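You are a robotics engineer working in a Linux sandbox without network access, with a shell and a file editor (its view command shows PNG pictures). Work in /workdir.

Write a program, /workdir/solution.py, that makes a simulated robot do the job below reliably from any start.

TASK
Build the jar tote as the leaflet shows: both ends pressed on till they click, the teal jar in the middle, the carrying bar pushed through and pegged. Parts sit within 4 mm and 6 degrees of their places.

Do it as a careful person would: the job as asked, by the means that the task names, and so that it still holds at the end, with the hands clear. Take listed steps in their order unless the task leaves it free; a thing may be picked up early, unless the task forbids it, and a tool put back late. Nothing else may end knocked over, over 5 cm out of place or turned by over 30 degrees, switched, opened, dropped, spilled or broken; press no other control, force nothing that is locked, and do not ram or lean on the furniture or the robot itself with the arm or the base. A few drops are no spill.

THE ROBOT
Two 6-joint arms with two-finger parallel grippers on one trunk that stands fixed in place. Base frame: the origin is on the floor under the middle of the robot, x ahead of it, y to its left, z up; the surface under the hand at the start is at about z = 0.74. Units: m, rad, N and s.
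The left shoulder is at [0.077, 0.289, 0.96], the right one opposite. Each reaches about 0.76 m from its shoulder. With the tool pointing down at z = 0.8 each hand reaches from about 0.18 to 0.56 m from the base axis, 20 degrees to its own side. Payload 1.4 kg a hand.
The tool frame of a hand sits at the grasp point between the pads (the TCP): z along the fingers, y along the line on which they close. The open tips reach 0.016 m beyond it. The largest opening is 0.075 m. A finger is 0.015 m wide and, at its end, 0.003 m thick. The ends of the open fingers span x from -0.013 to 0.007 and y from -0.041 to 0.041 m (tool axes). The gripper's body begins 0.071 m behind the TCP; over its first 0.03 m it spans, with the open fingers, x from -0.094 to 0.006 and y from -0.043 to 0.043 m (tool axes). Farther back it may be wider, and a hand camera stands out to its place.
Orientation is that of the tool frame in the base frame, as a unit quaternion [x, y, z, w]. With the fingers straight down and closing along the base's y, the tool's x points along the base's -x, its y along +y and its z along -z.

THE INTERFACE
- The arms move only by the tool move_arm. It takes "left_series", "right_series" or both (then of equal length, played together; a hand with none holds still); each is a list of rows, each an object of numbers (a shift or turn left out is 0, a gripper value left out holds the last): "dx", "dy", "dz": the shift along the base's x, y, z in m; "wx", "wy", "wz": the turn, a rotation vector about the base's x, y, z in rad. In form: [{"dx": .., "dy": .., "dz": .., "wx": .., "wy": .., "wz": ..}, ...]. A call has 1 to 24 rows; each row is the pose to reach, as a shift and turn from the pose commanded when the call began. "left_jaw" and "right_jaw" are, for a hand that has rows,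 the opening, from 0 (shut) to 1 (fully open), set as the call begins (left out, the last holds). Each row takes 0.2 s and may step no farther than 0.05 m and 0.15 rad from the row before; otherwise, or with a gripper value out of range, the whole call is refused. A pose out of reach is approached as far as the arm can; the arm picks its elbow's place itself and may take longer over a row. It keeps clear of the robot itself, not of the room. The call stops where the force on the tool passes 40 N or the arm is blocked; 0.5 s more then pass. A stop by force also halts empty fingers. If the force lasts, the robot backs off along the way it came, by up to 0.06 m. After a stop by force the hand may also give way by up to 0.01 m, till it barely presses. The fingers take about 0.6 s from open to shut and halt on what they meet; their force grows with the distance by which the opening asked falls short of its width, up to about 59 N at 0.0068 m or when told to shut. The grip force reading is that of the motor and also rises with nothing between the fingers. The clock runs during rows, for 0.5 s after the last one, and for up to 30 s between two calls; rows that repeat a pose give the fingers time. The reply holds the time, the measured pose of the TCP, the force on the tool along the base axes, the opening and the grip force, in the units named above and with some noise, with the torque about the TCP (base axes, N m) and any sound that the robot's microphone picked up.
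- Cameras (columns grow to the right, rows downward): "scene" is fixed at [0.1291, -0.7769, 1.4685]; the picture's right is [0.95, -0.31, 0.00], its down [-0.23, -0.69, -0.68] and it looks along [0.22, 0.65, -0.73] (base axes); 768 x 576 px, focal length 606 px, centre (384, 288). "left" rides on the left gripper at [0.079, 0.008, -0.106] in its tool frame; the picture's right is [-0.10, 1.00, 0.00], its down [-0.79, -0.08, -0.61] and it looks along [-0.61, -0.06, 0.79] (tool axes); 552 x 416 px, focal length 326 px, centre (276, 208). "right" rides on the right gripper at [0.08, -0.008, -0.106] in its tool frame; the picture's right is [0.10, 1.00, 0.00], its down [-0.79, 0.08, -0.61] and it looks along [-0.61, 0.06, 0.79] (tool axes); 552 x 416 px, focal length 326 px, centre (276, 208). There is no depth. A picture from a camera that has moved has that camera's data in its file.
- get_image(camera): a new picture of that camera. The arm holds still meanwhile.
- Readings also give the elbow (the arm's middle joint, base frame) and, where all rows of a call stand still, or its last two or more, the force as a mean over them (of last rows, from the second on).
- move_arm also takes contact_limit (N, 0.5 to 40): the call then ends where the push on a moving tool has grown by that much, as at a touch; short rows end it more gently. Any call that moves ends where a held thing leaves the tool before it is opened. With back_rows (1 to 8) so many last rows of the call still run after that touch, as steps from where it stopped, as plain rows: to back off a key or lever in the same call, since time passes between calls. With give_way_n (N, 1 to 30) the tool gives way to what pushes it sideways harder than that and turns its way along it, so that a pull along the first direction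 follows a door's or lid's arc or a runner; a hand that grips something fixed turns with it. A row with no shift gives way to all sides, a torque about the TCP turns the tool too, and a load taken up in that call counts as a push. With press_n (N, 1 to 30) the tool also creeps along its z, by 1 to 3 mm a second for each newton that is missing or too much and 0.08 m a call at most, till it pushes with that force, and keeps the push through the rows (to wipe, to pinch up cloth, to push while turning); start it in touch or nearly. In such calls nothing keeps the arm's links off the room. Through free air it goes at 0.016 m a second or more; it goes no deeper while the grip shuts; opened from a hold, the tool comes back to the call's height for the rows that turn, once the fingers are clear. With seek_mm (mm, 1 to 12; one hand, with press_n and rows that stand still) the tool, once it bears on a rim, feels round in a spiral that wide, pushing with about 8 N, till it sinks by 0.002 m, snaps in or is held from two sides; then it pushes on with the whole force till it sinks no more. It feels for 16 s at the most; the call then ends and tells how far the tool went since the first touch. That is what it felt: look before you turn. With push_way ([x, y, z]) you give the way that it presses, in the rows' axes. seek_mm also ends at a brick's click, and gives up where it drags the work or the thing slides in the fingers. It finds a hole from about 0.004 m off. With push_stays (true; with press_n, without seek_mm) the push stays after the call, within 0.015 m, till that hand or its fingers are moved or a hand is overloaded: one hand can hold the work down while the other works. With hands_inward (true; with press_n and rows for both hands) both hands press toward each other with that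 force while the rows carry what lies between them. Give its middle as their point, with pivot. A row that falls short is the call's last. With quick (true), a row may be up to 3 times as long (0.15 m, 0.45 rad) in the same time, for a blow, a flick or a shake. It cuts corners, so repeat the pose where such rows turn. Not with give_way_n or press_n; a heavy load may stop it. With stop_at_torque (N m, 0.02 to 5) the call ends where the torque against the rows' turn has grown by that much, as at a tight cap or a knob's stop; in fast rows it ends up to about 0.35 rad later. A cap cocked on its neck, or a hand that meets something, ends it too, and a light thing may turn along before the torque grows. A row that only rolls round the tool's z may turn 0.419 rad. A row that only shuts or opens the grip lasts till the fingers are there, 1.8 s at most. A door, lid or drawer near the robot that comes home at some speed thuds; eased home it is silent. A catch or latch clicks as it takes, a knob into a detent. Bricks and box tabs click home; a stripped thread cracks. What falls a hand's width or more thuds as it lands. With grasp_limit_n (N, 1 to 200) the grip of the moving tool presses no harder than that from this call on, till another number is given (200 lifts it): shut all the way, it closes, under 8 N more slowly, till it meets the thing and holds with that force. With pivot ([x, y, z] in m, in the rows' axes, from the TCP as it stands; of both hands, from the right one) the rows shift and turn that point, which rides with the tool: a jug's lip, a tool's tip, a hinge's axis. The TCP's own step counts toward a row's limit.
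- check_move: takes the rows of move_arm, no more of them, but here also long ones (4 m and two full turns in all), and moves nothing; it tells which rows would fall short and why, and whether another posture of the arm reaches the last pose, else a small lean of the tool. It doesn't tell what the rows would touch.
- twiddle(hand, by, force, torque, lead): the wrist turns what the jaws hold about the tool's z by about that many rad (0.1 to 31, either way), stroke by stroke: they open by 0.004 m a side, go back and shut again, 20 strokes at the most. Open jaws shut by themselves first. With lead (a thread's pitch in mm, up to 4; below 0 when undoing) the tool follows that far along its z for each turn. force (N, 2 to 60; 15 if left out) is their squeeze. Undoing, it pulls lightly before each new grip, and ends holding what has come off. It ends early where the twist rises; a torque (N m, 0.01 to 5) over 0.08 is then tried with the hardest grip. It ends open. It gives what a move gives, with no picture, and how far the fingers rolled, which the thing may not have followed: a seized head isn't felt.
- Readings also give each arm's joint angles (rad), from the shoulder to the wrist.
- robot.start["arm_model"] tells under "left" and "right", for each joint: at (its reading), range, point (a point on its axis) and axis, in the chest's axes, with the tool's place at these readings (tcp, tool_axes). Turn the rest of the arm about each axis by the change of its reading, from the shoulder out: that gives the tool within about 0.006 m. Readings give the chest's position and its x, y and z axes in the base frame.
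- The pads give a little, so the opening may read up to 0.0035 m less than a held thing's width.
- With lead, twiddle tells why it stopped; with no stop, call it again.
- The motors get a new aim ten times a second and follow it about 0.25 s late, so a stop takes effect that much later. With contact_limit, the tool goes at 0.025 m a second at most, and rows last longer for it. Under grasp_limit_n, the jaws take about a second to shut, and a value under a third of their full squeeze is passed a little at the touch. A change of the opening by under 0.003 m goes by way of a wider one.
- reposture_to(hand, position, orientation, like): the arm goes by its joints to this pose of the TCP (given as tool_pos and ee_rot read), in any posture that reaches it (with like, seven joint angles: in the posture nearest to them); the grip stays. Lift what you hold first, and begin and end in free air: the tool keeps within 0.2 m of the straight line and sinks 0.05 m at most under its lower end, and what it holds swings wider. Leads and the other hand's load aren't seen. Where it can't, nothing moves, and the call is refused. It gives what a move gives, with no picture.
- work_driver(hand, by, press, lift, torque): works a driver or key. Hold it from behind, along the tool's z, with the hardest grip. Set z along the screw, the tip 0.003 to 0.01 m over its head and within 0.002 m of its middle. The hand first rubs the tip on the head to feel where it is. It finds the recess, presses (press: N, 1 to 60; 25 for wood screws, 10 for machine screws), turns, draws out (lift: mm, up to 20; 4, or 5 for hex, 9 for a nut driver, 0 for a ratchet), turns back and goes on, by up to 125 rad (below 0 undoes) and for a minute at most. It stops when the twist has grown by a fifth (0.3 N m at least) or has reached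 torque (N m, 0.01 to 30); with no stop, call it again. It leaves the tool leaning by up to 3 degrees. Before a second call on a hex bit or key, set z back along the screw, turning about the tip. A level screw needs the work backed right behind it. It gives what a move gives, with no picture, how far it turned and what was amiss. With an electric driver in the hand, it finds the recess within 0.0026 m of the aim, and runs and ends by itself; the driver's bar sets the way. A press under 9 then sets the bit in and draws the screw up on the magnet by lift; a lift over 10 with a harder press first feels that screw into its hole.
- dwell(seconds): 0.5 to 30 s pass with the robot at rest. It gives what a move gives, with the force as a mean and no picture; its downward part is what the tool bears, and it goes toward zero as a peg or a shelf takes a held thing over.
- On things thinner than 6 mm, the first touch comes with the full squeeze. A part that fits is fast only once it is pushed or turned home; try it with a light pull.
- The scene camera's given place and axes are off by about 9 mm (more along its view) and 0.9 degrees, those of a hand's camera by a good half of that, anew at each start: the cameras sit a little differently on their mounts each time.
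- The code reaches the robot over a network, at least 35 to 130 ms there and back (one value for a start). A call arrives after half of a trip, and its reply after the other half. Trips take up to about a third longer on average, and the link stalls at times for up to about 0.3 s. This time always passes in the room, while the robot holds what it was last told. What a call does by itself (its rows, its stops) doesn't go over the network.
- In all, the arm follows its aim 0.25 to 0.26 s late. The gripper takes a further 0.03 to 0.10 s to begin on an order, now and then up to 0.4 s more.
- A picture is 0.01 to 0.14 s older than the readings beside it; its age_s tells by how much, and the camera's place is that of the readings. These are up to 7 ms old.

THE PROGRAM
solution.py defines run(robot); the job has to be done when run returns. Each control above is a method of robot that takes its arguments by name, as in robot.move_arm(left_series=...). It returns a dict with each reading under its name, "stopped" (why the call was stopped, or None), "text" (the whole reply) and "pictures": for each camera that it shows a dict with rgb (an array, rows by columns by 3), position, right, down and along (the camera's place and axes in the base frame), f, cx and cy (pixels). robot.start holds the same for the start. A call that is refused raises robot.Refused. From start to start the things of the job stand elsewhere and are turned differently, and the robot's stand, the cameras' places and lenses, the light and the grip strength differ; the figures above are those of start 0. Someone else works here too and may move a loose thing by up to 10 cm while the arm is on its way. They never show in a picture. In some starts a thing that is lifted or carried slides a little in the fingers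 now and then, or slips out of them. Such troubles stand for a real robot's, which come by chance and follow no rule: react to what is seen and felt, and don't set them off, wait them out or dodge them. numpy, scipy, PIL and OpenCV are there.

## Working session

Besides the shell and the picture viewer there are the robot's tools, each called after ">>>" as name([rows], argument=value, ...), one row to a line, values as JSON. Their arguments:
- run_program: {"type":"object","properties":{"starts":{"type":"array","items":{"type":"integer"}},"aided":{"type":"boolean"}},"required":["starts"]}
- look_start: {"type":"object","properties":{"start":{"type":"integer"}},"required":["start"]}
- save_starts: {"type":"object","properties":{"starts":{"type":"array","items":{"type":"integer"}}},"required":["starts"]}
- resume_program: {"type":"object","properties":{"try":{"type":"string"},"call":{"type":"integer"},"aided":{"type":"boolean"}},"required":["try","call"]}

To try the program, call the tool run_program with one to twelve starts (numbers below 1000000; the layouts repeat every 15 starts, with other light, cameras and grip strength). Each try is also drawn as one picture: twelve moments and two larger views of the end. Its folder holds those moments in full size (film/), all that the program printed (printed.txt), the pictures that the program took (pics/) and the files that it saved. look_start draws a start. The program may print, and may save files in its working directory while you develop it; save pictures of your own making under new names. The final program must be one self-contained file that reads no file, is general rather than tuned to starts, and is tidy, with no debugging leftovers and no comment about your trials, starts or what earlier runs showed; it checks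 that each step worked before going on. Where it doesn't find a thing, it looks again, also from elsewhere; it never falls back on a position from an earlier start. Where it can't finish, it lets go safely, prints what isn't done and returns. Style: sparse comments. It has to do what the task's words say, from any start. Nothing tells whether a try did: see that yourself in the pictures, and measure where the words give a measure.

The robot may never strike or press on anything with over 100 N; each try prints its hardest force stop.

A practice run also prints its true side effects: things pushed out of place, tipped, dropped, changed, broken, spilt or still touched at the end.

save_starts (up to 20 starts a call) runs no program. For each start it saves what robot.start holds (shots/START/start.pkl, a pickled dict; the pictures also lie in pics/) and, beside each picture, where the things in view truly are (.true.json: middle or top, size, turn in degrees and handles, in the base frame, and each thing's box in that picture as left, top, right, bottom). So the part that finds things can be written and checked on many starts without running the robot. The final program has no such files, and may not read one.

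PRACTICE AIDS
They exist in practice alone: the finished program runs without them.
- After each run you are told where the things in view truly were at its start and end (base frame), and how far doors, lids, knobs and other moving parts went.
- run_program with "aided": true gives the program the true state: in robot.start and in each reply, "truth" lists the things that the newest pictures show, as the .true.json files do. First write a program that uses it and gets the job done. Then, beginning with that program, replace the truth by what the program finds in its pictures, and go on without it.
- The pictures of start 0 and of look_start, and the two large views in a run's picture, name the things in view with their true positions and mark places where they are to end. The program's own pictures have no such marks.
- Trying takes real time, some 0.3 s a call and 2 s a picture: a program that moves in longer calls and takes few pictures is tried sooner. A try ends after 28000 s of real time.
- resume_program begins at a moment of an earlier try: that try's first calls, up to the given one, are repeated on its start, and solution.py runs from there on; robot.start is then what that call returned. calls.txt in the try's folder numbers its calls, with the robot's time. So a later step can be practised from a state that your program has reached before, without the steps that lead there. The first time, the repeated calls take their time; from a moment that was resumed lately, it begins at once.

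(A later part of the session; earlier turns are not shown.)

```bash
cd /workdir; cat src/d_view.py src/e_arm.py
```

```text
# ---------------------------------------------------------------- pictures

# Log colours are mixed into a magenta-green tone, a blue-orange tone and a brightness.
TONES = np.array([[1, -1.75, 0.75], [-0.75, -0.25, 1], [0, 1, 0]], np.float32)
# Each paint's tones against the table's, then how far they stray.
PAINTS = np.array([(0, 0, -0.1, 0.07, 0.09, 1.6), (0.37, -0.35, -0.6, 0.11, 0.22, 1.0),
                   (0.2, -0.43, -0.1, 0.09, 0.22, 1.1), (0.22, -0.03, 0.4, 0.12, 0.2, 0.9),
                   (0.24, 0, -0.1, 0.1, 0.17, 0.9), (-0.35, 0.45, -0.4, 0.2, 0.25, 1.2),
                   (0.26, 0.08, -0.9, 0.1, 0.17, 0.8)], np.float32)


def likeness(tones, paint):
    miss = ((tones - PAINTS[paint, :3]) / PAINTS[paint, 3:]) ** 2
    return 1 / (1 + (miss[..., 0] + miss[..., 1] + miss[..., 2]) ** 3)


def camera_pose(picture):
    axes = np.c_[picture["right"], picture["down"], picture["along"]]
    return pose(picture["position"], Rotation.from_matrix(axes).as_matrix())


class Lens:
    """Sees shapes, given in the camera's frame, past the solids and balls that stand in the way."""

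    def __init__(self, picture):
        self.f = picture["f"]
        self.centre = np.array([picture["cx"], picture["cy"]]) - 0.5
        self.size = np.array(picture["rgb"].shape[1::-1])

    def project(self, X):
        return X[..., :2] * (self.f / np.maximum(X[..., 2:], 1e-3)) + self.centre

    def rays(self, u):
        return np.c_[(u - self.centre) / self.f, np.ones(len(u))]

    def frames(self, X, border=4):
        u = self.project(X)
        return (X[..., 2] > 0.03) & (u > border).all(-1) & (u < self.size - 1 - border).all(-1)

    def sees(self, X, blockers):
        solids, balls = blockers
        seen = self.frames(X)
        for shape, T, grow in solids:
            if seen.any():
                back = inv(T)
                seen[seen] = ~shape.hides(back[:3, 3], carry(back, X[seen]), grow)
        if len(balls) and seen.any():
            depth = norm(X[seen])[:, None]
            along = np.clip(X[seen] / depth @ balls[:, :3].T, 0, depth)
            closest = along ** 2 - 2 * along * (X[seen] / depth @ balls[:, :3].T) + norm(balls[:, :3]) ** 2
            seen[seen] = (closest > balls[:, 3] ** 2).all(1)
        return seen

    def outline(self, shape, T, blockers, spacing=3.0):
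        """Points along the visible edges, with the way that leads outward in the picture."""
        sight = inv(T)[:3, 3] - shape.start
        left, right = (sight * shape.left).sum(1) > 0, (sight * shape.right).sum(1) > 0
        a, d = carry(T, shape.start), shape.step @ T[:3, :3].T
        shown = ((left != right) | (shape.sharp & left)) & self.frames(a + d / 2, -30)
        length = np.minimum(norm(self.project(a + d) - self.project(a)), 80) * shown
        count = np.diff(np.floor(np.cumsum(np.r_[0, length]) / spacing)).astype(int)
        edge = np.repeat(np.arange(len(count)), count)
        share = (np.arange(len(edge)) - np.repeat(np.cumsum(count) - count, count) + 0.5) / count[edge]
        points = shape.start[edge] + share[:, None] * shape.step[edge]
        seen = self.sees(carry(T, points), (blockers[0] + [(shape, T, -0.3 * MM)], blockers[1]))
        edge, points = edge[seen], points[seen]
        across, rim, bevel = unit(np.cross(a[edge], d[edge])), (left != right)[edge], shape.bevel[edge]
        outward = shape.left[edge] + shape.right[edge]
        across *= np.where((across @ T[:3, :3] * outward).sum(1) < 0, -1, 1)[:, None]
        bulge = np.where(rim[:, None], across @ T[:3, :3], unit(outward))
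        points += bevel[:, None] * (bulge - outward)
        return Outline(points, unit(across[:, :2]), shape.paint[edge], rim, shape.group[edge], bevel)

    def whole(self, shape, T):
        """How many rim points a shape would have with nothing in the way and no frame."""
        sight = inv(T)[:3, 3] - shape.start
        rim = ((sight * shape.left).sum(1) > 0) != ((sight * shape.right).sum(1) > 0)
        rim[rim] = ~shape.hides(inv(T)[:3, 3], (shape.start + shape.step / 2)[rim], -0.3 * MM)
        ends = self.project(carry(T, np.array([shape.start, shape.start + shape.step])[:, rim]))
        return norm(ends[1] - ends[0]).sum() / 3 + 1

    def slopes(self, outline, T):
        """How far each point moves along its normal, in pixels, for a twist of the shape."""
        X = carry(T, outline.points)
        way = np.c_[outline.normal, -(outline.normal * X[:, :2]).sum(1) / X[:, 2]] * self.f / X[:, 2:]
        return np.c_[way, np.cross(X, way)]

    def trust(self, outline, T):
        """One over each point's variance; the points of one edge share part of their error."""
        vague = 0.08 * MM + outline.bevel * np.where(outline.rim, 0.05, 0.5)
        shared = np.hypot(0.15, vague * self.f / carry(T, outline.points)[:, 2])
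        crowd = np.bincount(outline.group)[outline.group]
        return np.where(outline.rim, 1, 0.4) / (0.4 ** 2 + crowd * shared ** 2)


Outline = namedtuple("Outline", "points normal paint rim group bevel")
Sighting = namedtuple("Sighting", "pose information pull support colour count", defaults=(0, 0, 0, 0, 0))


class View(Lens):
    def __init__(self, picture, table):
        super().__init__(picture)
        self.rgb = cv2.GaussianBlur(picture["rgb"].astype(np.float32), (0, 0), 0.6)
        self.tones = cv2.transform(cv2.log(self.rgb + 8), TONES)
        sample = self.tones[::4, ::4].reshape(-1, 3)
        for reach in (0.13, 0.06):
            green = (abs(sample[:, :2] - table[:2]) < (reach, 2 * reach)).all(1)
            if green.mean() > 0.04:
                table = np.median(sample[green], 0)
        self.table = table
        self.tones -= table
        self.covered = np.zeros(self.size[::-1], np.uint8)
        self.maps = {}

    def sample(self, image, u):
        flat_u = u.reshape(len(u), -1, 2).astype(np.float32)
        found = cv2.remap(image, flat_u, None, cv2.INTER_LINEAR, borderMode=cv2.BORDER_REPLICATE)
        return found.reshape(u.shape[:-1] + image.shape[2:])

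    def silhouette(self, solids, balls=np.zeros((0, 4))):
        mask = np.zeros(self.size[::-1], np.uint8)
        for shape, T, _ in solids:
            for points, _ in shape.lumps:
                X = carry(T, points)
                if X[:, 2].min() > 0.015:
                    cv2.fillConvexPoly(mask, cv2.convexHull(self.project(X).astype(np.int32)), 1)
        for ball in balls[balls[:, 2] > 1.2 * balls[:, 3]]:
            radius = self.f * ball[3] * norm(ball[:3]) / ball[2] ** 2
            cv2.circle(mask, tuple(int(c) for c in self.project(ball[:3])), int(radius), 1, -1)
        return cv2.dilate(mask, np.ones((5, 5)))

    def paint_map(self, paint, blur):
        """Half-size map of a paint; what the robot covers, and the frame, count as undecided."""
        if (paint, blur) not in self.maps:
            if blur:
                found = cv2.GaussianBlur(self.paint_map(paint, 0), (0, 0), blur / 2)
            else:
                found = np.where(self.covered[::2, ::2], np.float32(0.3), likeness(self.tones[::2, ::2], paint))
            found[[0, -1]] = found[:, [0, -1]] = 0.3
            self.maps[paint, blur] = found
        return self.maps[paint, blur]

    def painted(self, u, paints, blur):
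        """How well each pixel place shows the paint of its column."""
        shown = np.zeros(u.shape[:2], np.float32)
        for paint in np.unique(paints):
            shown[:, paints == paint] = self.sample(self.paint_map(paint, blur), u[:, paints == paint] / 2)
        return shown

    def faces(self, shape, T, blockers, most=250):
        X = carry(T, shape.dots)
        front = np.nonzero((shape.normals @ T[:3, :3].T * X).sum(1) < -0.2 * norm(X))[0]
        front = front[self.frames(X[front])][:most]
        return front[self.sees(X[front], (blockers[0] + [(shape, T, -0.3 * MM)], blockers[1]))]

    def search(self, shape, T, spread, blockers, rng):
        """The pose within the spread that best fills the shape with its paints and no more."""
        root = np.linalg.cholesky(spread + 1e-12 * np.eye(6))
        mean, scatter, first = np.zeros(6), 1.5 * np.eye(6), T
        for blur, tries in ((8, 600), (8, 250), (4, 200), (4, 200), (2, 150), (2, 150), (1, 150)):
            if blur != 1 and tries != 250:
                outline, faces = self.outline(shape, T, blockers, 5), self.faces(shape, T, blockers, 60)
                rim = rng.permutation(np.nonzero(outline.rim)[0])[:90]
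                if len(rim) < 6 or len(faces) < 3:
                    return T
                X = carry(first, np.r_[outline.points[rim], shape.dots[faces]])
                normal, paints = outline.normal[rim], outline.paint[rim]
            draws = mean + rng.standard_normal((tries, 6)) @ np.linalg.cholesky(scatter).T
            v, w = np.hsplit(draws @ root.T, 2)
            u = self.project(X @ Rotation.from_rotvec(w).as_matrix().transpose(0, 2, 1)
                             + (v + np.cross(w, v) / 2)[:, None])
            edge, off = u[:, :len(rim)], (1 + 0.6 * blur) * normal
            score = (self.painted(u[:, len(rim):], shape.dot_paint[faces], blur).mean(1) - 0.002 * (draws ** 2).sum(1)
                     + (self.painted(edge - off, paints, blur) - 1.5 * self.painted(edge + off, paints, blur)).mean(1))
            best = draws[np.argsort(-score)[:16]]
            mean, scatter = best[:6].mean(0), 1.3 * np.cov(best.T) + 0.15 * scatter
            T = screw(root @ mean) @ first
        return T

    def edges(self, u, outline, reach):
        """The three likeliest edges along each point's normal: their offsets and weights."""
        offsets = np.arange(-reach - 2, reach + 2.1, 0.5)
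        line = u[:, None] + offsets[:, None] * outline.normal[:, None]
        aside = outline.normal[:, None, ::-1] * (1, -1)
        profile = sum(self.sample(self.rgb, line + k * aside) for k in (-1, 0, 1)) / 3
        slope = norm(profile[:, 5:-3] - profile[:, 3:-5])
        contrast = slope / (profile[:, 4:-4].mean(2) + 40)
        alike = likeness(self.sample(self.tones, line), outline.paint[:, None])
        inner, outer = alike[:, :-8], alike[:, 8:]
        fitting = np.where(outline.rim[:, None], inner * (1 - 0.5 * outer), inner * outer)
        weight = np.clip((contrast - 0.015) / 0.06, 0, 1) * (0.25 + 0.75 * fitting)
        before, peak, after = slope[:, :-2], slope[:, 1:-1], slope[:, 2:]
        weight = weight[:, 1:-1] * (peak > before) * (peak >= after)
        exact = offsets[5:-5] + 0.25 * (before - after) / np.minimum(before - 2 * peak + after, -1e-6)
        best = np.argsort(-weight, 1)[:, :3]
        return np.take_along_axis(exact, best, 1), np.take_along_axis(weight, best, 1)

    def align(self, shape, T, expected, spread, blockers):
        """Lays the shape's edges on the picture's, starting from T."""
        for reach, widths in ((5, (2.5, 2, 1.5, 1.2, 1)), (2.5, (0.9, 0.7, 0.7, 0.6))):
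            outline = self.outline(shape, T, blockers)
            if outline.rim.sum() < 8:
                return Sighting(T)
            u, trust = self.project(carry(T, outline.points)), self.trust(outline, T)
            offsets, weights = self.edges(u, outline, reach)
            for width in widths:
                misses = offsets - ((self.project(carry(T, outline.points)) - u) * outline.normal).sum(1)[:, None]
                odds = weights * np.exp(-0.5 * (misses / width) ** 2)
                share = odds / (odds.sum(1, keepdims=True) + 0.12)
                slopes = self.slopes(outline, T)
                information = slopes.T * (trust * share.sum(1)) @ slopes
                pull = slopes.T @ (trust * (share * misses).sum(1))
                step = np.linalg.solve(np.eye(6) + spread @ information, spread @ pull - unscrew(T @ inv(expected)))
                T = screw(step) @ T
        faces = self.faces(shape, T, blockers)
        colour = 0.5
        if len(faces) > 5:
            paints = shape.dot_paint[faces]
            alike = likeness(self.sample(self.tones, self.project(carry(T, shape.dots[faces]))), paints)
            counts = np.bincount(paints)
            colour = np.exp(np.average(np.log((np.bincount(paints, alike) + 0.5) / (counts + 1)), weights=counts ** 0.5))
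        support = share.sum(1)[outline.rim].mean() / 0.85
        return Sighting(T, information, pull - information @ step, support, colour, outline.rim.sum())

    def find(self, shape, expected, spread, blockers, rng, within=None):
        """The best fit within the spread; within says that it is known to so many pixels."""
        outline = self.outline(shape, expected, blockers, 8)
        if outline.rim.sum() < 4:
            return Sighting(expected)
        slopes = self.slopes(outline, expected)
        squares = slopes.T @ slopes / len(slopes)
        scope = spread if within is None else np.linalg.solve(np.eye(6) + spread @ squares / within ** 2, spread)
        found = self.align(shape, expected, expected, spread, blockers)
        if np.trace(squares @ scope) > 2 ** 2:
            start = self.search(shape, expected, (scope + scope.T) / 2, blockers, rng)
            other = self.align(shape, start, expected, spread, blockers)
            if other.support + other.colour > found.support + found.colour and other.count > 0.5 * found.count:
                found = other
        return found

    def guesses(self, shape, rest, eye, seeds, rng):
        """Places on the table, best first, where a shape lying at rest would show as the seed pixels do."""
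        dots, normals = carry(rest, shape.dots[:60]), shape.normals[:60] @ rest[:3, :3].T
        up = normals[:, 2] > -0.5
        dots, normals, paints = dots[up], normals[up], shape.dot_paint[:60][up]
        corners = carry(rest, shape.corners)
        low, high = corners.min(0), corners.max(0)
        shares = np.linspace(low, high, 6)
        halo = np.array([(x, y, 0, -1) for x, y in itertools.product(shares[:, 0], low[1:2])]
                        + [(x, high[1], 0, 1) for x in shares[:, 0]]
                        + [(x, y, way, 0) for x, way in ((low[0], -1), (high[0], 1)) for y in shares[1::3, 1]])
        outward = halo[:, 2:] @ (1, 1j)
        halo = halo[:, :2] @ (1, 1j) + 0.006 * outward
        back, overhead = inv(eye), eye[0, 3] + 1j * eye[1, 3]

        def pixels(xy, z):
            return self.project(carry(back, np.dstack([xy.real, xy.imag, np.broadcast_to(TABLE + z, xy.shape)])))

        def rate(at, yaw, blur):
            turn = np.exp(1j * yaw)[:, None]
            xy, ring = at[:, None] + turn * (dots[:, :2] @ (1, 1j)), at[:, None] + turn * halo
            facing = (((overhead - xy) * (turn * (normals[:, :2] @ (1, 1j))).conj()).real
                      + (eye[2, 3] - TABLE - dots[:, 2]) * normals[:, 2]) > 0.15 * abs(overhead - xy)
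            behind = ((ring - overhead) * (turn * outward).conj()).real > 0
            inside = (self.painted(pixels(xy, dots[:, 2]), paints, blur) * facing).sum(1) / (facing.sum(1) + 0.1)
            return inside * (0.4 + self.painted(pixels(ring, min(high[2], 0.06) * behind), np.full(len(halo), GREEN), blur).mean(1))

        main = np.bincount(paints[dots[:, 2] < 0.045]).argmax()
        odds = (self.paint_map(main, 2) ** 2 * seeds[::2, ::2]).ravel().astype(float)
        if odds.sum() < 4:
            return []
        count = 3000 if shape.radius > 0.05 else 1000
        rows, columns = np.divmod(rng.choice(len(odds), count, p=odds / odds.sum()), seeds[::2, ::2].shape[1])
        rays = self.rays(2.0 * np.c_[columns, rows]) @ eye[:3, :3].T
        dot, yaw = dots[rng.choice(np.nonzero(paints == main)[0], count)], rng.uniform(-np.pi, np.pi, count)
        at = (overhead + rays[:, :2] @ (1, 1j) * (TABLE + dot[:, 2] - eye[2, 3]) / rays[:, 2]
              - np.exp(1j * yaw) * (dot[:, :2] @ (1, 1j)))
        for blur, step in ((4, 0.1), (4, 0.06), (2, 0.04), (2, 0.02), (2, 0)):
            score, best = rate(at, yaw, blur), []
            while len(best) < 10 and score.max() > 0.12:
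                best.append(score.argmax())
                score[abs(at - at[best[-1]]) + 0.3 * shape.radius * abs(wrap(yaw - yaw[best[-1]], np.pi)) < 0.025] = 0
            if not best or not step:
                return [flat(at[i].real, at[i].imag, TABLE, yaw[i]) @ rest for i in best]
            jolt = rng.normal(size=(3, 50, len(best))) * step * (np.arange(50) > 0)[:, None]
            sizes = high - low + 0.04
            at = (at[best] + np.exp(1j * yaw[best]) * (jolt[0] * sizes[0] + 1j * jolt[1] * sizes[1])).ravel()
            yaw = (yaw[best] + jolt[2] * 0.08 / shape.radius).ravel()
# ---------------------------------------------------------------- what is believed, and how surely

def doubt(shift, turn):
    """Six standard deviations from millimetres and degrees."""
    return np.r_[np.broadcast_to(shift, 3) * MM, np.broadcast_to(turn, 3) * DEG]


class Belief:
    """One Kalman filter over the errors of both arms, their cameras and all things."""

    def __init__(self):
        self.P = np.zeros((0, 0))
        self.members = []

    def join(self, member, sigma):
        member.slot = np.arange(len(sigma)) + len(self.P)
        self.P = np.pad(self.P, (0, len(sigma)))
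        self.members.append(member)
        self.loosen(member.slot, sigma)

    def leave(self, member):
        self.members.remove(member)
        self.P = np.delete(np.delete(self.P, member.slot, 0), member.slot, 1)
        for each in self.members:
            each.slot = each.slot - len(member.slot) * (each.slot > member.slot[0])

    def loosen(self, slot, sigma, keep=1.0):
        self.P[slot] *= keep
        self.P[:, slot] *= keep
        root = np.diag(sigma) if np.ndim(sigma) == 1 else sigma
        self.P[np.ix_(slot, slot)] += root @ root.T

    def sway(self, member):
        """How the errors twist a member about the base origin."""
        H = np.zeros((6, len(self.P)))
        while member is not None:
            H[:, member.slot] += member.sway()
            member = member.parent
        return H

    def between(self, member, other):
        """How the errors twist a member as the other one has it."""
        return adjoint(inv(other.pose())) @ (self.sway(member) - self.sway(other))

    def spread(self, member, other):
        H = self.between(member, other)
        return H @ self.P @ H.T

    def learn(self, member, other, seen, information, pull=0):
        """Takes in that the member lies at the pose seen from the other, or off it as pull says."""
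        total = np.zeros(len(self.P))
        for _ in range(3):
            H = self.between(member, other)
            miss = unscrew(seen @ inv(member.pose()) @ other.pose())
            gain = self.P @ H.T @ np.linalg.inv(np.eye(6) + information @ H @ self.P @ H.T)
            step = gain @ (information @ (miss + H @ total) + pull) - total
            total += step
            for each in self.members:
                each.correct(step[each.slot])
            if abs(step).max() < 0.004:
                break
        self.P -= gain @ information @ H @ self.P
        self.P = (self.P + self.P.T) / 2

    def attach(self, thing, parent):
        twist, T = self.sway(thing) - self.sway(parent), thing.pose()
        thing.parent, thing.place = parent, T if parent is None else inv(parent.pose()) @ T
        self.restate(thing.slot, np.linalg.solve(thing.sway(), twist))

    def restate(self, slot, rows):
        change = np.eye(len(self.P))
        change[slot] = rows
        self.P = change @ self.P @ change.T


class Thing:
    """A body whose place is given in its parent: the table (None), a hand or another thing."""

    def __init__(self, kind, shape, place, parent=None):
        self.kind, self.shape, self.place, self.parent = kind, shape, place, parent
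        self.hits = self.misses = 0
        self.site = None

    def pose(self):
        return self.place if self.parent is None else self.parent.pose() @ self.place

    def middle(self):
        return carry(self.pose(), self.shape.middle)

    def sway(self):
        frame = pose(carry(self.place, self.shape.middle))
        return adjoint(frame if self.parent is None else self.parent.pose() @ frame)

    def correct(self, step):
        if step.any():
            self.place = shifted(turned(self.place, step[3:], carry(self.place, self.shape.middle)), step[:3])


class Camera:
    def __init__(self, name, picture, arm=None):
        self.name, self.parent, self.lens = name, arm, Lens(picture)
        self.given = self.place = camera_pose(picture) if arm is None else inv(arm.chain.first) @ camera_pose(picture)
        self.table = np.array([-0.25, -0.23, 4.86], np.float32)

    def pose(self):
        return self.place if self.parent is None else self.parent.pose() @ self.place

    def sway(self):
        return adjoint(self.pose())

    def correct(self, step):
        self.place = self.place @ screw(step)


# ---------------------------------------------------------------- the arms

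ROW = ("dx", "dy", "dz", "wx", "wy", "wz")
WIDEST = 0.075
STIFFNESS = np.array([80, 80, 80, 10, 10, 10])
TRAIL = np.array([5, 3, 4.5, 5.5, 5.5, 5.5]) * 0.001
TRAIL_BY_WEIGHT = np.array([0, 1.2, 1, 3.5, 10, 0]) * 0.001
PLAY = 0.003
FINEST = 0.0008
ARM_BALLS = 16
STRAY = 0.002


class Arm:
    """Moves in true joint angles, which differ from the readings by errors that the belief learns."""

    def __init__(self, robot, hand, belief):
        self.robot, self.hand, self.belief = robot, hand, belief
        self.chain = Chain(robot.start, hand)
        self.parent = self.held = None
        self.reply, self.heard = robot.start, ""
        self.opening = robot.start[hand + "_grip_width"]
        self.read = self.aim = self.chain.solve(self.chain.first)
        self.side = np.zeros(6)
        self.rest = np.array([0 if hand == "left" else -0.8, -0.35, 0.45, -0.5, 0, 0])
        # Rows: joint offsets, sag under weight, play in the gears, the unexplained rest, base and tool offsets.
        self.errors = np.zeros((6, 6))
        self.errors[0] = np.array([0, 0.4, -0.3, 0, 0, 0]) * DEG
        self.errors[1] = np.array([0, 0.06, 0.03, 0.3, 0.5, 0]) * DEG
        self.errors[2] = np.array([-2.5, 0, 0, -0.5, -1, -1]) * 0.001
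        self.errors[4, 4], self.now = -DEG, None
        self.errors[4, [0, 2]] = gap(self.pose(), self.chain.first)[[0, 2]] + MM
        belief.join(self, np.r_[np.array([0.4, 0.5, 0.5, 2.2, 1.3, 2.2, 0, 0.08, 0.12, 0.3, 0.5, 0.3]) * DEG,
                                np.array([1, 0.5, 0.5, 1.5, 1.5, 2]) * 0.001, np.full(6, STRAY),
                                doubt((2, 2.5, 1.5), (0.2, 0.4, 0.3)), doubt((0.7, 0.3, 1.5), 0.2)])
        # The readings are zeroed so that the tool starts near its read place, whatever the joints' offsets.
        drift = (adjoint(pose(-self.chain.first[:3, 3])) @ belief.sway(self))[[0, 2]]
        drift[:, self.slot[24:27]] *= -1
        belief.restate(self.slot[[24, 26]], -drift)
        self.camera = Camera(hand, robot.start["pictures"][hand], self)
        belief.join(self.camera, doubt((4, 5, 6), 0.4))
        # For each joint, how far the command lies off the reading: on average, and more while it moves.
        self.trail = np.c_[np.zeros(6), TRAIL]
        self.trail_doubt = np.tile(np.diag([0.005, 0.002]) ** 2, (6, 1, 1))
        self.correct(np.zeros(36))

    def correct(self, step):
        self.errors = self.errors + step.reshape(6, 6)
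        self.now = None

    def factors(self, read, side):
        return np.stack(np.broadcast_arrays(1, self.chain.weight(read), side, 1), -2)

    def state(self):
        if self.now is None:
            factors = self.factors(self.read, self.side)
            q = self.read + (factors * self.errors[:4]).sum(0)
            self.now = q, self.tool(q), factors
        return self.now

    def joints(self):
        return self.state()[0]

    def pose(self):
        return self.state()[1]

    def base(self):
        foot = pose(self.chain.points[0])
        return foot @ screw(self.errors[4]) @ inv(foot)

    def tool(self, q):
        return self.base() @ self.chain.tool(q) @ screw(self.errors[5])

    def solve(self, T):
        return self.chain.solve(inv(self.base()) @ T @ screw(-self.errors[5]))

    def room(self, q):
        """How far, in rad, the joints stay from their limits and the elbow from straight."""
        read = q - self.errors[0]
        fore = self.chain.points[3] - self.chain.points[2]
        bend = q[..., 2] + np.arctan2(fore[0], fore[2])
        room = np.minimum(np.minimum(read - self.chain.low, self.chain.high - read).min(-1), (bend - 0.2) / 2)
        return np.nan_to_num(np.minimum(room, 1.4 - abs(q[..., 4])), nan=-1)

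    def sway(self):
        q, T, factors = self.state()
        twists = adjoint(self.base()) @ self.chain.twists(q)
        return np.hstack([twists * row for row in factors] + [adjoint(pose(self.chain.points[0])), adjoint(T)])

    def balls(self, q, opening):
        """Balls that fill the arm and then the hand, at each of the joint angles q."""
        frames, p = self.base() @ self.chain.links(q), self.chain.points
        hand = hand_balls(round(opening / MM))
        parts = [(frames[:, 1], np.linspace(p[1], p[2], 6), 0.052),
                 (frames[:, 2], np.linspace(p[2] + 0.055 * EZ, p[3], 6), 0.038),
                 (frames[:, 3], p[4] + np.array([(0.05, 0, 0.01), (0.07, 0, 0.01), (0, 0, 0), (0, 0, 0.045)]), 0.037),
                 (frames[:, 5] @ self.chain.home @ screw(self.errors[5]), hand[:, :3], hand[:, 3])]
        found = []
        for T, centres, radius in parts:
            centres = centres @ T[:, :3, :3].transpose(0, 2, 1) + T[:, None, :3, 3]
            found.append(np.dstack([centres, np.broadcast_to(radius, centres.shape[:2])]))
        return np.concatenate(found, 1)

    def note(self, T):
        read = self.chain.solve(T)
        if np.isnan(read).any():
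            return
        change = read - self.read
        keep = np.exp(-norm(change) / 0.5)
        self.belief.loosen(self.slot[18:24], np.full(6, STRAY * np.sqrt(1 - keep ** 2)), keep)
        self.errors[3] *= keep
        self.side = np.clip(self.side + change / PLAY, -1, 1)
        self.read, self.now = read, None

    def send(self, rows, jaw=None, **options):
        options[self.hand + "_series"] = [dict(zip(ROW, map(float, row))) for row in rows]
        if jaw is not None:
            options[self.hand + "_jaw"] = float(np.clip(jaw / WIDEST, 0, 1))
        self.reply = self.robot.move_arm(**options)
        self.opening = self.reply[self.hand + "_grip_width"]
        self.heard += str(self.reply.get("heard") or "")
        self.note(pose(self.reply[self.hand + "_tool_pos"],
                       Rotation.from_quat(self.reply[self.hand + "_ee_rot"]).as_matrix()))

    def grip(self, opening, **options):
        self.send(np.zeros((5, 6)), opening, **options)

    def drive(self, path, push=None, free=True, jaw=None):
        """Follows true joint angles, one set a row, leading each joint by what its friction takes.

        push holds for each row a force and torque, about the base origin, that the tool is to exert.
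        """
        steps = np.diff(path, axis=0, prepend=self.joints()[None])
        ways = np.array(list(itertools.accumulate(steps / FINEST, lambda a, b: np.clip(a + b, -1, 1),
                                                  initial=np.zeros(6)))[1:])
        sides = np.where(abs(ways) > 0.9, ways, self.side)
        goals = path - (self.factors(path - self.errors[0], sides) * self.errors[:4]).sum(-2)
        aims = goals + self.trail[:, 0] + (self.trail[:, 1] + TRAIL_BY_WEIGHT * abs(self.chain.weight(goals))) * ways
        if push is not None:
            aims += np.einsum("nij,ni->nj", self.chain.twists(path), push) / STIFFNESS
        lead = int(abs(aims[0] - self.aim).sum() / 0.07)
        aims = np.r_[np.linspace(self.aim, aims[0], lead + 1, endpoint=False)[1:], aims]
        for first in range(0, len(aims), 20):
            chunk, origin = aims[first:first + 20], self.chain.tool(self.aim)
            self.send([gap(origin, T) for T in self.chain.tool(chunk)], jaw)
            self.aim = chunk[-1]
            if self.reply["stopped"]:
                self.aim = self.read
                self.trail_doubt[:, 0, 0] += 0.01 ** 2
                return False
        self.side, self.now = np.where(abs(ways[-1]) > 0.9, sides[-1], self.side), None
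        self.trail_doubt[:, 0, 0] += 0.001 ** 2 + (0.002 * min(norm(steps).sum(), 1)) ** 2
        if free:
            terms = np.c_[np.ones(6), ways[-1]] * (abs(ways[-1]) > 0.9)[:, None]
            miss = goals[-1] - self.read
            lever = np.einsum("jab,jb->ja", self.trail_doubt, terms)
            gain = lever / ((lever * terms).sum(1, keepdims=True) + 0.004 ** 2)
            self.trail += gain * miss[:, None]
            self.trail_doubt -= gain[:, :, None] * lever[:, None]
        return True

    def line(self, start, goal, pace=0.03, last=0.002):
        """Joint angles along a straight joint move, eased at both ends; pace is in metres a row."""
        step = gap(self.tool(start), self.tool(goal))
        length = max(norm(step[:3]), 0.3 * norm(step[3:]), 0.35 * abs(goal - start).max(), 1e-6)
        marks, stride = [length], last
        while marks[-1] > stride:
            marks.append(marks[-1] - stride)
            stride = min(1.7 * stride, pace, max(marks[-1] / 2, min(0.012, pace)))
        return start + np.outer(marks[::-1], goal - start) / length

    def straight(self, start, goal, pace=0.01, last=0.001):
        """Joint angles along a straight move of the tool."""
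        first, second = self.solve(start), self.solve(goal)
        shares = (self.line(first, second, pace, last) - first) @ (second - first) / max(norm(second - first) ** 2, 1e-18)
        return self.solve(np.array([stepped(start, share * gap(start, goal)) for share in shares]))
```

```bash
cd /workdir; cat src/f_world.py src/g_find.py
```

```text
# ---------------------------------------------------------------- the room: looking and moving in it

STOCK = {"floor": 1, "stand": 1, "end": 2, "slat": 4, "bar": 1, "block": 1, "teal jar": 1, "jar": 2, "peg": 2}
FAR = 0.04
PLATFORM = Shape().box(-200, 150, -450, 450, 0, 122, BLACK).done(0.1)
LEAFLET = Shape().loft([[(0, y, 0), (200, y, 275), (300, y, 0)] for y in (-330, 330)], WHITE).done(0.1)
WALL = Shape().box(-500, 1000, 0, 300, 0, 900, WHITE).done(0.3)
CLEAR_SIGHT = unit((-0.32, 0, 1))


class Trouble(Exception):
    pass


def trace(*a):
    pass


def sound(found):
    return found.count >= 10 and found.support > 0.5 and found.support + found.colour > 1.0


class World:
    def __init__(self, robot):
        self.robot, self.belief, self.rng = robot, Belief(), np.random.default_rng(1)
        self.arms = [Arm(robot, hand, self.belief) for hand in HANDS]
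        self.scene = Camera("scene", robot.start["pictures"]["scene"])
        self.belief.join(self.scene, doubt((7, 7, 12), 0.8))
        self.things = []
        self.wall, self.leaflet = 0.44, (0.6, -0.07)

    def other(self, arm):
        return self.arms[arm is self.arms[0]]

    def add(self, kind, place, sigma):
        thing = Thing(kind, SHAPES[kind], place)
        self.belief.join(thing, sigma)
        self.things.append(thing)
        return thing

    def forget(self, thing):
        self.things.remove(thing)
        self.belief.leave(thing)

    def all(self, kind):
        return [thing for thing in self.things if thing.kind == kind]

    def riders(self, thing, apart=()):
        """The parts that sit in a thing, and those that sit in them."""
        direct = [part for part in self.things if part.parent is thing and part not in apart]
        return direct + [rider for part in direct for rider in self.riders(part, apart)]

    def robot_parts(self, camera, eye):
        """The solids and balls of the robot as a camera at the pose eye has them."""
        solids, balls, back = [], [], inv(eye)
        for arm in self.arms:
            own = arm is camera.parent
            tool = inv(camera.place) if own else back @ arm.pose()
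            solids += [(fingers(round(arm.opening / MM)), tool, MM), (PALM, tool, 2 * MM)]
            if not own:
                balls.append(arm.balls(arm.joints()[None], arm.opening)[0, :ARM_BALLS + 9])
        balls = np.concatenate(balls)
        return solids, np.c_[carry(back, balls[:, :3]), balls[:, 3]]

    def stage(self, thing, eye, parts, apart=()):
        """A thing with its riders as a camera at the pose eye has it: its shape, its pose and what may hide it."""
        back, members = inv(eye), [thing] + self.riders(thing, apart)
        whole = Cluster([(each.shape, inv(thing.pose()) @ each.pose()) for each in members]) if members[1:] else thing.shape
        solids = parts[0] + [(other.shape, back @ other.pose(), 0.7 * MM) for other in self.things if other not in members]
        centres = np.array([carry(T, shape.middle) for shape, T, _ in solids + [(whole, back @ thing.pose(), 0)]])
        radii = np.array([shape.radius for shape, _, _ in solids] + [whole.radius + 0.02])
        cones = np.arcsin(np.minimum(radii / norm(centres), 1)) + np.pi * (radii > norm(centres))
        angles = np.arccos(np.clip(unit(centres) @ unit(centres[-1]), -1, 1))
        near = (angles < cones + cones[-1]) & (norm(centres) - radii < norm(centres[-1]) + radii[-1])
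        return whole, back @ thing.pose(), ([solid for solid, keep in zip(solids, near) if keep], parts[1])

    def picture(self, camera):
        picture = self.robot.get_image(camera=camera.name)["pictures"][camera.name]
        if camera.parent is not None:
            camera.parent.note(camera_pose(picture) @ inv(camera.given))
        view = View(picture, camera.table)
        camera.table = view.table
        view.covered = view.silhouette(*self.robot_parts(camera, camera.pose()))
        return view

    def slack(self, thing):
        """How far a thing may have gone unnoticed, along its parent's axes; one column a way."""
        if thing.parent is None:
            ways = doubt((8, 8, 0), (0, 0, 6))
        elif thing.parent in self.arms:
            ways = doubt((5, 0.3, 5), (0.5, 6, 0.5))
        elif thing.kind == "end":
            return np.array([[0.0855, 0, 0, 0, 1, 0]]).T * 3 * DEG
        else:
            ways = doubt(3, 3)
        lengthwise = {"slat": 0.015, "bar": 0.025}.get(thing.kind, 0) * (1 if thing.site is None else 0.2)
        return np.c_[np.diag(ways), np.r_[lengthwise * thing.place[:3, 0], 0, 0, 0]]

    def vagueness(self, thing, camera, point=None):
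        """How unsure it is, across the line of sight, where a camera has a point that goes with a thing."""
        X = carry(inv(camera.pose()), thing.middle() if point is None else point)
        across = skew(unit(X)) @ np.c_[np.eye(3), -skew(X)]
        return np.sqrt(np.trace(across @ self.belief.spread(thing, camera) @ across.T))

    def sight(self, view, camera, thing, focus):
        """Looks for one thing where it is expected. None if it is out of sight, else whether it is there."""
        eye = camera.pose()
        shape, expected, blockers = self.stage(thing, eye, self.robot_parts(camera, eye), focus)
        spread = self.belief.spread(thing, camera)
        if self.vagueness(thing, camera) > 0.008:
            if STOCK[thing.kind] > 1 and self.vagueness(self.all("floor")[0], camera, thing.middle()) > 0.008:
                return None
            found = max((view.find(shape, expected, spread, blockers, self.rng) for _ in range(3)),
                        key=lambda found: found.support * (found.count > 20))
            if found.support < 0.7 or found.count < 0.4 * view.whole(shape, found.pose):
                return None if found.count < 0.6 * view.whole(shape, found.pose) else False
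        else:
            found = view.find(shape, expected, spread, blockers, self.rng)
        if found.count < 14:
            return None
        plain = found.count > min(100, 0.3 * view.whole(shape, found.pose))
        if plain and (thing in focus or found.support < 0.7):
            slack = adjoint(inv(eye)) @ thing.sway() @ self.slack(thing)
            for _ in range(1 if sound(found) else 3):
                wide = view.find(shape, expected, spread + slack @ slack.T, blockers, self.rng)
                gain = (wide.support - found.support) * min(wide.count, found.count)
                if sound(wide) and wide.support > 0.68 and gain > max(7, 0.06 * found.count) and wide.count > 0.6 * found.count:
                    trace('   wide', thing.kind, '%.2f %d -> %.2f %d' % (found.support, found.count, wide.support, wide.count), gap(found.pose, wide.pose))
                    self.belief.loosen(thing.slot, self.slack(thing))
                    found = wide
                    break
        thing.score = found[3:]
        if not sound(found):
            return False if plain else None
        self.belief.loosen(thing.slot, self.slack(thing)[:, :6] / 120)
        self.accept(thing, camera, found)
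        return True

    def accept(self, thing, camera, found):
        """Learns from a sighting, allowing for the shape itself being a little unsure."""
        frame = adjoint(found.pose @ pose(thing.shape.middle))
        sigma = 0.12 * MM * np.r_[np.ones(3), np.ones(3) / thing.shape.radius]
        share = np.linalg.inv(np.eye(6) + found.information @ (frame * sigma ** 2) @ frame.T)
        self.belief.learn(thing, camera, found.pose, share @ found.information, share @ found.pull)

    def check(self, view, camera, things, focus=()):
        """Corrects the belief by a picture, the things that show most first; returns those that it confirms."""
        eye, seen, sizes = camera.pose(), [], {}
        parts = self.robot_parts(camera, eye)
        for thing in things:
            riding = thing.parent in self.things and thing not in focus
            if not riding and view.frames(carry(inv(eye) @ thing.pose(), thing.shape.probes)).sum() + len(self.riders(thing)) > 0:
                sizes[thing] = len(view.outline(*self.stage(thing, eye, parts, focus), 8).points)
        for thing in sorted(filter(sizes.get, sizes), key=sizes.get, reverse=True):
            there = self.sight(view, camera, thing, focus)
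            if there:
                thing.hits, thing.misses = thing.hits + 1, 0
                seen.append(thing)
            elif there is not None:
                thing.misses += 1
        return seen

    def look(self, camera, *focus):
        near = [thing for thing in self.things if any(
            norm(thing.middle() - other.middle()) < 0.1 + thing.shape.radius for other in focus)]
        return self.check(self.picture(camera), camera, near, focus)

    def see_fingers(self, arm, view):
        """The fingers in their own camera's picture tell how it sits on the hand."""
        shape = fingers(round(arm.opening / MM))
        spread = self.belief.spread(arm, arm.camera)
        found = view.find(shape, inv(arm.camera.place), spread, ([], np.zeros((0, 4))), self.rng)
        if found.support > 0.6:
            self.belief.learn(arm, arm.camera, found.pose, found.information / 2, found.pull / 2)

    def aimed(self, arm, eyes, targets, rolls):
        """Tool poses that put a hand's camera at the eyes, with the targets clear of the fingers."""
        sight = unit(targets - eyes)
        side = unit(np.cross(EZ, sight))
        side = side * np.cos(rolls)[:, None] + np.cross(sight, side) * np.sin(rolls)[:, None]
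        T = np.tile(np.eye(4), (len(eyes), 1, 1))
        T[:, :3, :3] = np.dstack([np.cross(side, sight), side, sight]) @ np.array([np.cross(EY, CLEAR_SIGHT), EY, CLEAR_SIGHT])
        T[:, :3, 3] = eyes - T[:, :3, :3] @ arm.camera.place[:3, 3]
        return T

    def clearance(self, arm, q, opening, skip=(), load=None, lofty=False, moved=None):
        """The least distance from an arm and its load to all else, for each row of joint angles."""
        balls = arm.balls(q, opening)
        balls[:, :ARM_BALLS, 3] += 0.008
        if load is not None:
            tools = arm.tool(q) @ load.place
            probes = load.shape.probes @ tools[:, :3, :3].transpose(0, 2, 1) + tools[:, None, :3, 3]
            own = norm(probes[:, :, None] - balls[:, None, :12, :3]) - balls[:, None, :12, 3]
            balls = np.concatenate([balls, np.dstack([probes, np.zeros(probes.shape[:2])])], 1)
        points, radius = balls[..., :3].reshape(-1, 3), balls[..., 3].ravel()
        height = points[:, 2] - radius - TABLE
        room = np.minimum(0.28 * height if lofty else height + 0.003, FAR)
        if load is not None:
            room.reshape(len(q), -1)[:, -1] = np.minimum(own.min((1, 2)) + 0.01, room.reshape(len(q), -1)[:, -1])
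        solids = [(thing.shape, (moved or {}).get(thing, thing.pose())) for thing in self.things
                  if thing not in skip and thing.parent is not arm]
        solids += [(PLATFORM, pose(TABLE * EZ)), (WALL, pose((0, self.wall, TABLE))),
                   (LEAFLET, pose((*self.leaflet, TABLE)))]
        for shape, T in solids:
            corners = carry(T, shape.corners)
            near = np.nonzero(height + TABLE < corners[:, 2].max() + FAR)[0]
            local = carry(inv(T), points[near])
            box = norm(np.maximum(np.maximum(shape.low - local, local - shape.high), 0))
            close = box - radius[near] < room[near]
            if close.any():
                near, box = near[close], box[close]
                apart = shape.apart(local[close])
                room[near] = np.minimum(room[near], np.where(box > 0, np.maximum(apart, box), apart) - radius[near])
        other = self.other(arm)
        theirs = other.balls((moved or {}).get(other, other.joints())[None], other.opening)[0]
        for group in np.split(theirs, [6, 12, ARM_BALLS + 5]):
            centre = group[:, :3].mean(0)
            near = np.nonzero(norm(points - centre) - radius < (norm(group[:, :3] - centre) + group[:, 3]).max() + FAR)[0]
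            apart = (cdist(points[near], group[:, :3]) - group[:, 3]).min(1)
            room[near] = np.minimum(room[near], apart - radius[near] - 0.012)
        return room.reshape(len(q), -1).min(1)

    def stations(self, arm, ends):
        """Joint angles to travel by: raised and drawn-back copies of the ends, and poses all over the table."""
        base, poses = arm.chain.points[0], []
        for T in arm.tool(ends):
            inward = unit((base - T[:3, 3]) * (1, 1, 0))
            poses += [shifted(T, up * EZ + back * inward) for up in (0.04, 0.08, 0.13, 0.2) for back in (0, 0.04, 0.1)]
            poses += [shifted(T, -back * T[:3, 2]) for back in (0.04, 0.1)]
            poses += [stepped(T, self.rng.normal(size=6) * doubt(40, 12) + np.r_[0.07 * EZ, 0, 0, 0]) for _ in range(12)]
        for _ in range(90):
            turn, out, high, lean, spin = self.rng.uniform((-1.3, 0.2, 0.93, 0, -2), (1.3, 0.45, 1.15, 1.1, 2))
            R = rot(EZ * turn) @ rot(-EY * lean) @ rot(EZ * spin) @ arm.chain.home[:3, :3]
            poses.append(pose((base[0] + out * np.cos(turn), base[1] + out * np.sin(turn), high), R))
        q = arm.solve(np.array(poses))
        q = np.r_[q, ends[0] + np.array([[1, 0, 0, 0, 0, 0], [0, 0, 0, 0, 0, 1], [1, 0, 0, 0, 0, 1]]) * (ends[1] - ends[0])]
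        return q[arm.room(q) > 0.04]

    def route(self, arm, goal, opening):
        """Joint angles to pass on the way to the goal; the margin asked for grows away from both ends."""
        ends = np.array([arm.joints(), goal])
        scale = np.array([0.4, 0.4, 0.35, 0.22, 0.2, 0.15])

        def spare(q):
            return self.clearance(arm, q, opening, load=arm.held, lofty=True)

        def clear(q, margin):
            allowed = (least + 5 * margin * cdist(q * scale, ends * scale)).min(1)
            return spare(q) >= np.minimum(margin, allowed)

        def passable(a, b, margin):
            count = int(norm((b - a) * scale) / 0.012) + 2
            return clear(np.linspace(a, b, count + 1)[1:-1], margin).all()

        least = np.minimum(spare(ends), 0.02) - 0.0025
        if passable(*ends, 0.025):
            return ends
        for margin in (0.025, 0.016, 0.016, 0.009, 0.009):
            nodes = self.stations(arm, ends)
            nodes = np.r_[ends, nodes[clear(nodes, margin)]]
            cost, known = cdist(nodes * scale, nodes * scale) + 0.06, set()
            for _ in range(120):
                before = dijkstra(cost, indices=1, return_predecessors=True)[1]
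                if before[0] < 0:
                    break
                way = [0]
                while way[-1] != 1:
                    way.append(before[way[-1]])
                for a, b in zip(way, way[1:]):
                    if (a, b) not in known and not passable(nodes[a], nodes[b], margin):
                        cost[a, b] = cost[b, a] = 0
                        break
                    known.add((a, b))
                else:
                    return nodes[way]
        return None

    def go(self, arm, goal, jaw=None):
        """Takes an arm through free air to the joint angles; the other one makes way if it must."""
        opening = arm.opening if jaw is None else jaw
        way = self.route(arm, goal, opening)
        if way is None and abs(self.other(arm).joints() - self.other(arm).rest).max() > 0.1:
            self.park(self.other(arm))
            way = self.route(arm, goal, opening)
        if way is None:
            raise Trouble(f"no way for the {arm.hand} arm")
        legs = [arm.line(a, b, last=0.008) for a, b in zip(way[:-2], way[1:-1])] + [arm.line(*way[-2:])]
        if not arm.drive(np.concatenate(legs), jaw=jaw):
            raise Trouble(f"the {arm.hand} arm was stopped: {arm.reply['stopped']}")

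    def park(self, arm):
        if abs(arm.joints() - arm.rest).max() > 0.1:
            if self.route(arm, arm.rest, arm.opening) is None:
                raise Trouble(f"the {arm.hand} arm is hemmed in")
            self.go(arm, arm.rest)
# ---------------------------------------------------------------- finding the things

ROUND = ("jar", "teal jar", "peg")
HOLDERS = {"end": "stand", "peg": "block"}
# How each kind may lie on the table; the first way is the upright one.
RESTS = {kind: [np.eye(4)] for kind in SHAPES}
RESTS["end"].append(pose((-0.085, 0, 0.008), rot(EY * np.pi / 2)))
RESTS["slat"].append(pose((0, 0.014, 0.006), rot(EX * np.pi / 2)))
RESTS["bar"] = [pose(0.008 * EZ), pose(0.008 * EZ, rot(EX * np.pi / 2))]
RESTS["jar"].append(pose((-0.03, 0, 0.025), rot(EY * np.pi / 2)))
RESTS["teal jar"] = RESTS["jar"]
RESTS["peg"].append(pose((-0.026, 0, 0.007), rot(EY * np.pi / 2)))
WORK_AREA = np.array([(0.17, -0.62), (0.7, 0.52)])
GRID = np.dstack(np.meshgrid(np.arange(0.2, 0.9, 0.01), np.arange(-0.5, 0.75, 0.01), TABLE))
# Shoulder, elbow and wrist for looking at the near, middle and far part of the table.
GAZES = np.array([(-0.11, 0.3, -0.14), (-0.12, 0.14, -0.22), (0.02, -0.04, -0.34)])


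def overlap(a, b):
    if norm(a.middle() - b.middle()) > a.shape.radius + b.shape.radius:
        return False
    if {a.kind, b.kind} == {"peg", "block"} and abs(a.pose()[2, 3] - b.pose()[2, 3]) > 0.004:
        return False
    return any((second.shape.distance(carry(inv(second.pose()) @ first.pose(), first.shape.dots[:200])) < -0.002).any()
               or norm(first.middle() - second.middle()) < 0.008 for first, second in ((a, b), (b, a)))


class Scout:
    """Finds the things that the world lacks, and how far the free table reaches."""

    def __init__(self, world):
        self.world = world
        self.green = np.zeros(GRID.shape[:2], bool)

    def lacking(self):
        return [kind for kind, count in STOCK.items() if len(self.world.all(kind)) < count]

    def seeds(self, view, eye):
        """The pixels over the work area that show nothing known."""
        u = np.dstack(np.meshgrid(*(np.arange(0, n, 4) for n in view.size))).reshape(-1, 2)
        rays = view.rays(u) @ eye[:3, :3].T
        spots = eye[:2, 3] + rays[:, :2] * (TABLE + 0.02 - eye[2, 3]) / np.minimum(rays[:, 2:], -1e-3)
        area = ((spots > WORK_AREA[0]) & (spots < WORK_AREA[1])).all(1).reshape(view.size[::-1] // 4)
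        known = view.silhouette([(thing.shape, inv(eye) @ thing.pose(), 0) for thing in self.world.things])
        return cv2.resize(area.astype(np.uint8), tuple(view.size)) * (1 - view.covered) * (1 - known)

    def candidates(self, view, camera, kind, ways):
        """Sightings of new things of a kind: each with its place, and the share of it that is in sight."""
        world, shape, eye = self.world, SHAPES[kind], camera.pose()
        seeds, parts, found = self.seeds(view, eye), world.robot_parts(camera, eye), []
        places = [(holder.pose() @ pose(seat), 0.3) for holder in world.all(HOLDERS.get(kind)) for seat in SEATS[kind]]
        for rest in RESTS[kind][:ways]:
            places += [(place, 0) for place in view.guesses(shape, rest, eye, seeds, world.rng)[:STOCK.get(kind, 1) + 3]]
        for place, sunk in places:
            trial = Thing(kind, shape, place)
            if not self.taken(trial):
                own = adjoint(inv(eye)) @ trial.sway() * doubt((30, 30, 0.3), (0.1, 0.1, 10)) * (0.05 if sunk else 1)
                sighting = view.find(shape, inv(eye) @ place, own @ own.T + world.belief.spread(None, camera),
                                     world.stage(trial, eye, parts)[2], world.rng, within=3)
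                found.append((sighting, place, sunk + sighting.count / view.whole(shape, sighting.pose)))
        return sorted(found, key=lambda each: -each[0].support - 0.3 * each[0].colour - 0.1 * each[2])

    def taken(self, trial):
        return any(thing.shape.radius > 0.6 * trial.shape.radius and overlap(trial, thing) for thing in self.world.things)

    def discover(self, view, camera, kind, ways, ease):
        world = self.world
        for sighting, place, share in self.candidates(view, camera, kind, ways):
            whole = sighting.support > 0.78 - ease and share > 0.75 - 2 * ease and sighting.count >= 15
            part = sighting.support > 0.92 - ease and share > 0.55 and sighting.count > 50
            trial = Thing(kind, SHAPES[kind], camera.pose() @ sighting.pose)
            if not (whole or part) or sighting.colour < 0.35 or len(world.all(kind)) == STOCK.get(kind) or self.taken(trial):
                continue
            for smaller in [thing for thing in world.things if overlap(trial, thing)]:
                world.forget(smaller)
            upright = kind in ROUND and place[2, 2] > 0.9
            thing = world.add(kind, place, doubt((50, 50, 0.15), (0.05, 0.05, 0 if upright else 20)))
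            world.accept(thing, camera, sighting)
            if kind == "full stand":
                return self.unpack(thing)

    def unpack(self, stand):
        stand.kind, stand.shape = "stand", SHAPES["stand"]
        for seat in SEATS["end"]:
            end = self.world.add("end", pose(seat), doubt((1, 3, 0.3), (0.1, 1, 0.5)))
            end.parent = stand
            self.world.belief.attach(end, None)

    def scan(self, camera, ways=1, ease=0.0):
        world = self.world
        view = world.picture(camera)
        world.check(view, camera, world.things, world.all("slat") + world.all("bar"))
        for thing in [thing for thing in world.things if thing.parent is None and thing.misses > min(thing.hits, 2)]:
            world.forget(thing)
        if not world.all("floor"):
            self.discover(view, camera, "floor", 1, ease)
        if not world.all("floor") or world.vagueness(world.all("floor")[0], camera) > 0.008:
            return view
        if not world.all("stand") and not world.all("end"):
            self.discover(view, camera, "full stand", 1, ease + 0.08)
        for kind in self.lacking():
            if ways > 1 or kind not in ("stand", "end"):
                self.discover(view, camera, kind, ways, ease)
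        if camera.parent is not None:
            X = carry(inv(camera.pose()), GRID)
            self.green |= view.frames(X) & (view.sample(view.paint_map(GREEN, 4), view.project(X) / 2) > 0.6)
        return view

    def bounds(self):
        """Puts the wall where the table's green ends on the left, and the leaflet where it ends ahead."""
        x, y = GRID[0, :, 0], GRID[:, 0, 1]
        for thing in self.world.things:
            self.green |= thing.shape.distance(carry(inv(thing.pose()), GRID.reshape(-1, 3))).reshape(len(y), -1) < 0.03
        self.world.wall = np.median(np.where(self.green, y[:, None], 0).max(0)[(x > 0.25) & (x < 0.5)]) + 0.01
        reach = np.where(self.green, x, 0).max(1)
        bands = np.lib.stride_tricks.sliding_window_view(reach[y < 0.3], 40)
        first = np.sort(bands, 1)[:, -12:].mean(1).argmin()
        self.world.leaflet = np.percentile(bands[first], 60) + 0.005, y[first + 20]

    def survey(self, ways=1, rounds=3):
        """Looks the table over from ever new places till all things are known."""
        world = self.world
        left, right = world.arms
        for again in range(rounds):
            for arm, turns in ((right, (0.6, -0.25)), (left, (-0.7, 0.0))):
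                world.park(world.other(arm))
                for turn, gazes in zip(turns, (GAZES[[1, 2, 0]] if arm is right else GAZES[::-1], GAZES)):
                    for gaze in gazes:
                        aside = world.rng.uniform(-1, 1, 6) * (0.25, 0.05, 0, 0, 0.15, 0.5) * (again > 0)
                        world.go(arm, np.r_[turn, gaze, 0, 0] + aside, jaw=0.02)
                        self.scan(arm.camera, ways, 0.04 * again)
                        if again and not self.lacking():
                            return
                    if turn > 0.5:
                        self.scan(world.scene, ways, 0.04 * again)
            self.bounds()
            if not self.lacking():
                return
```

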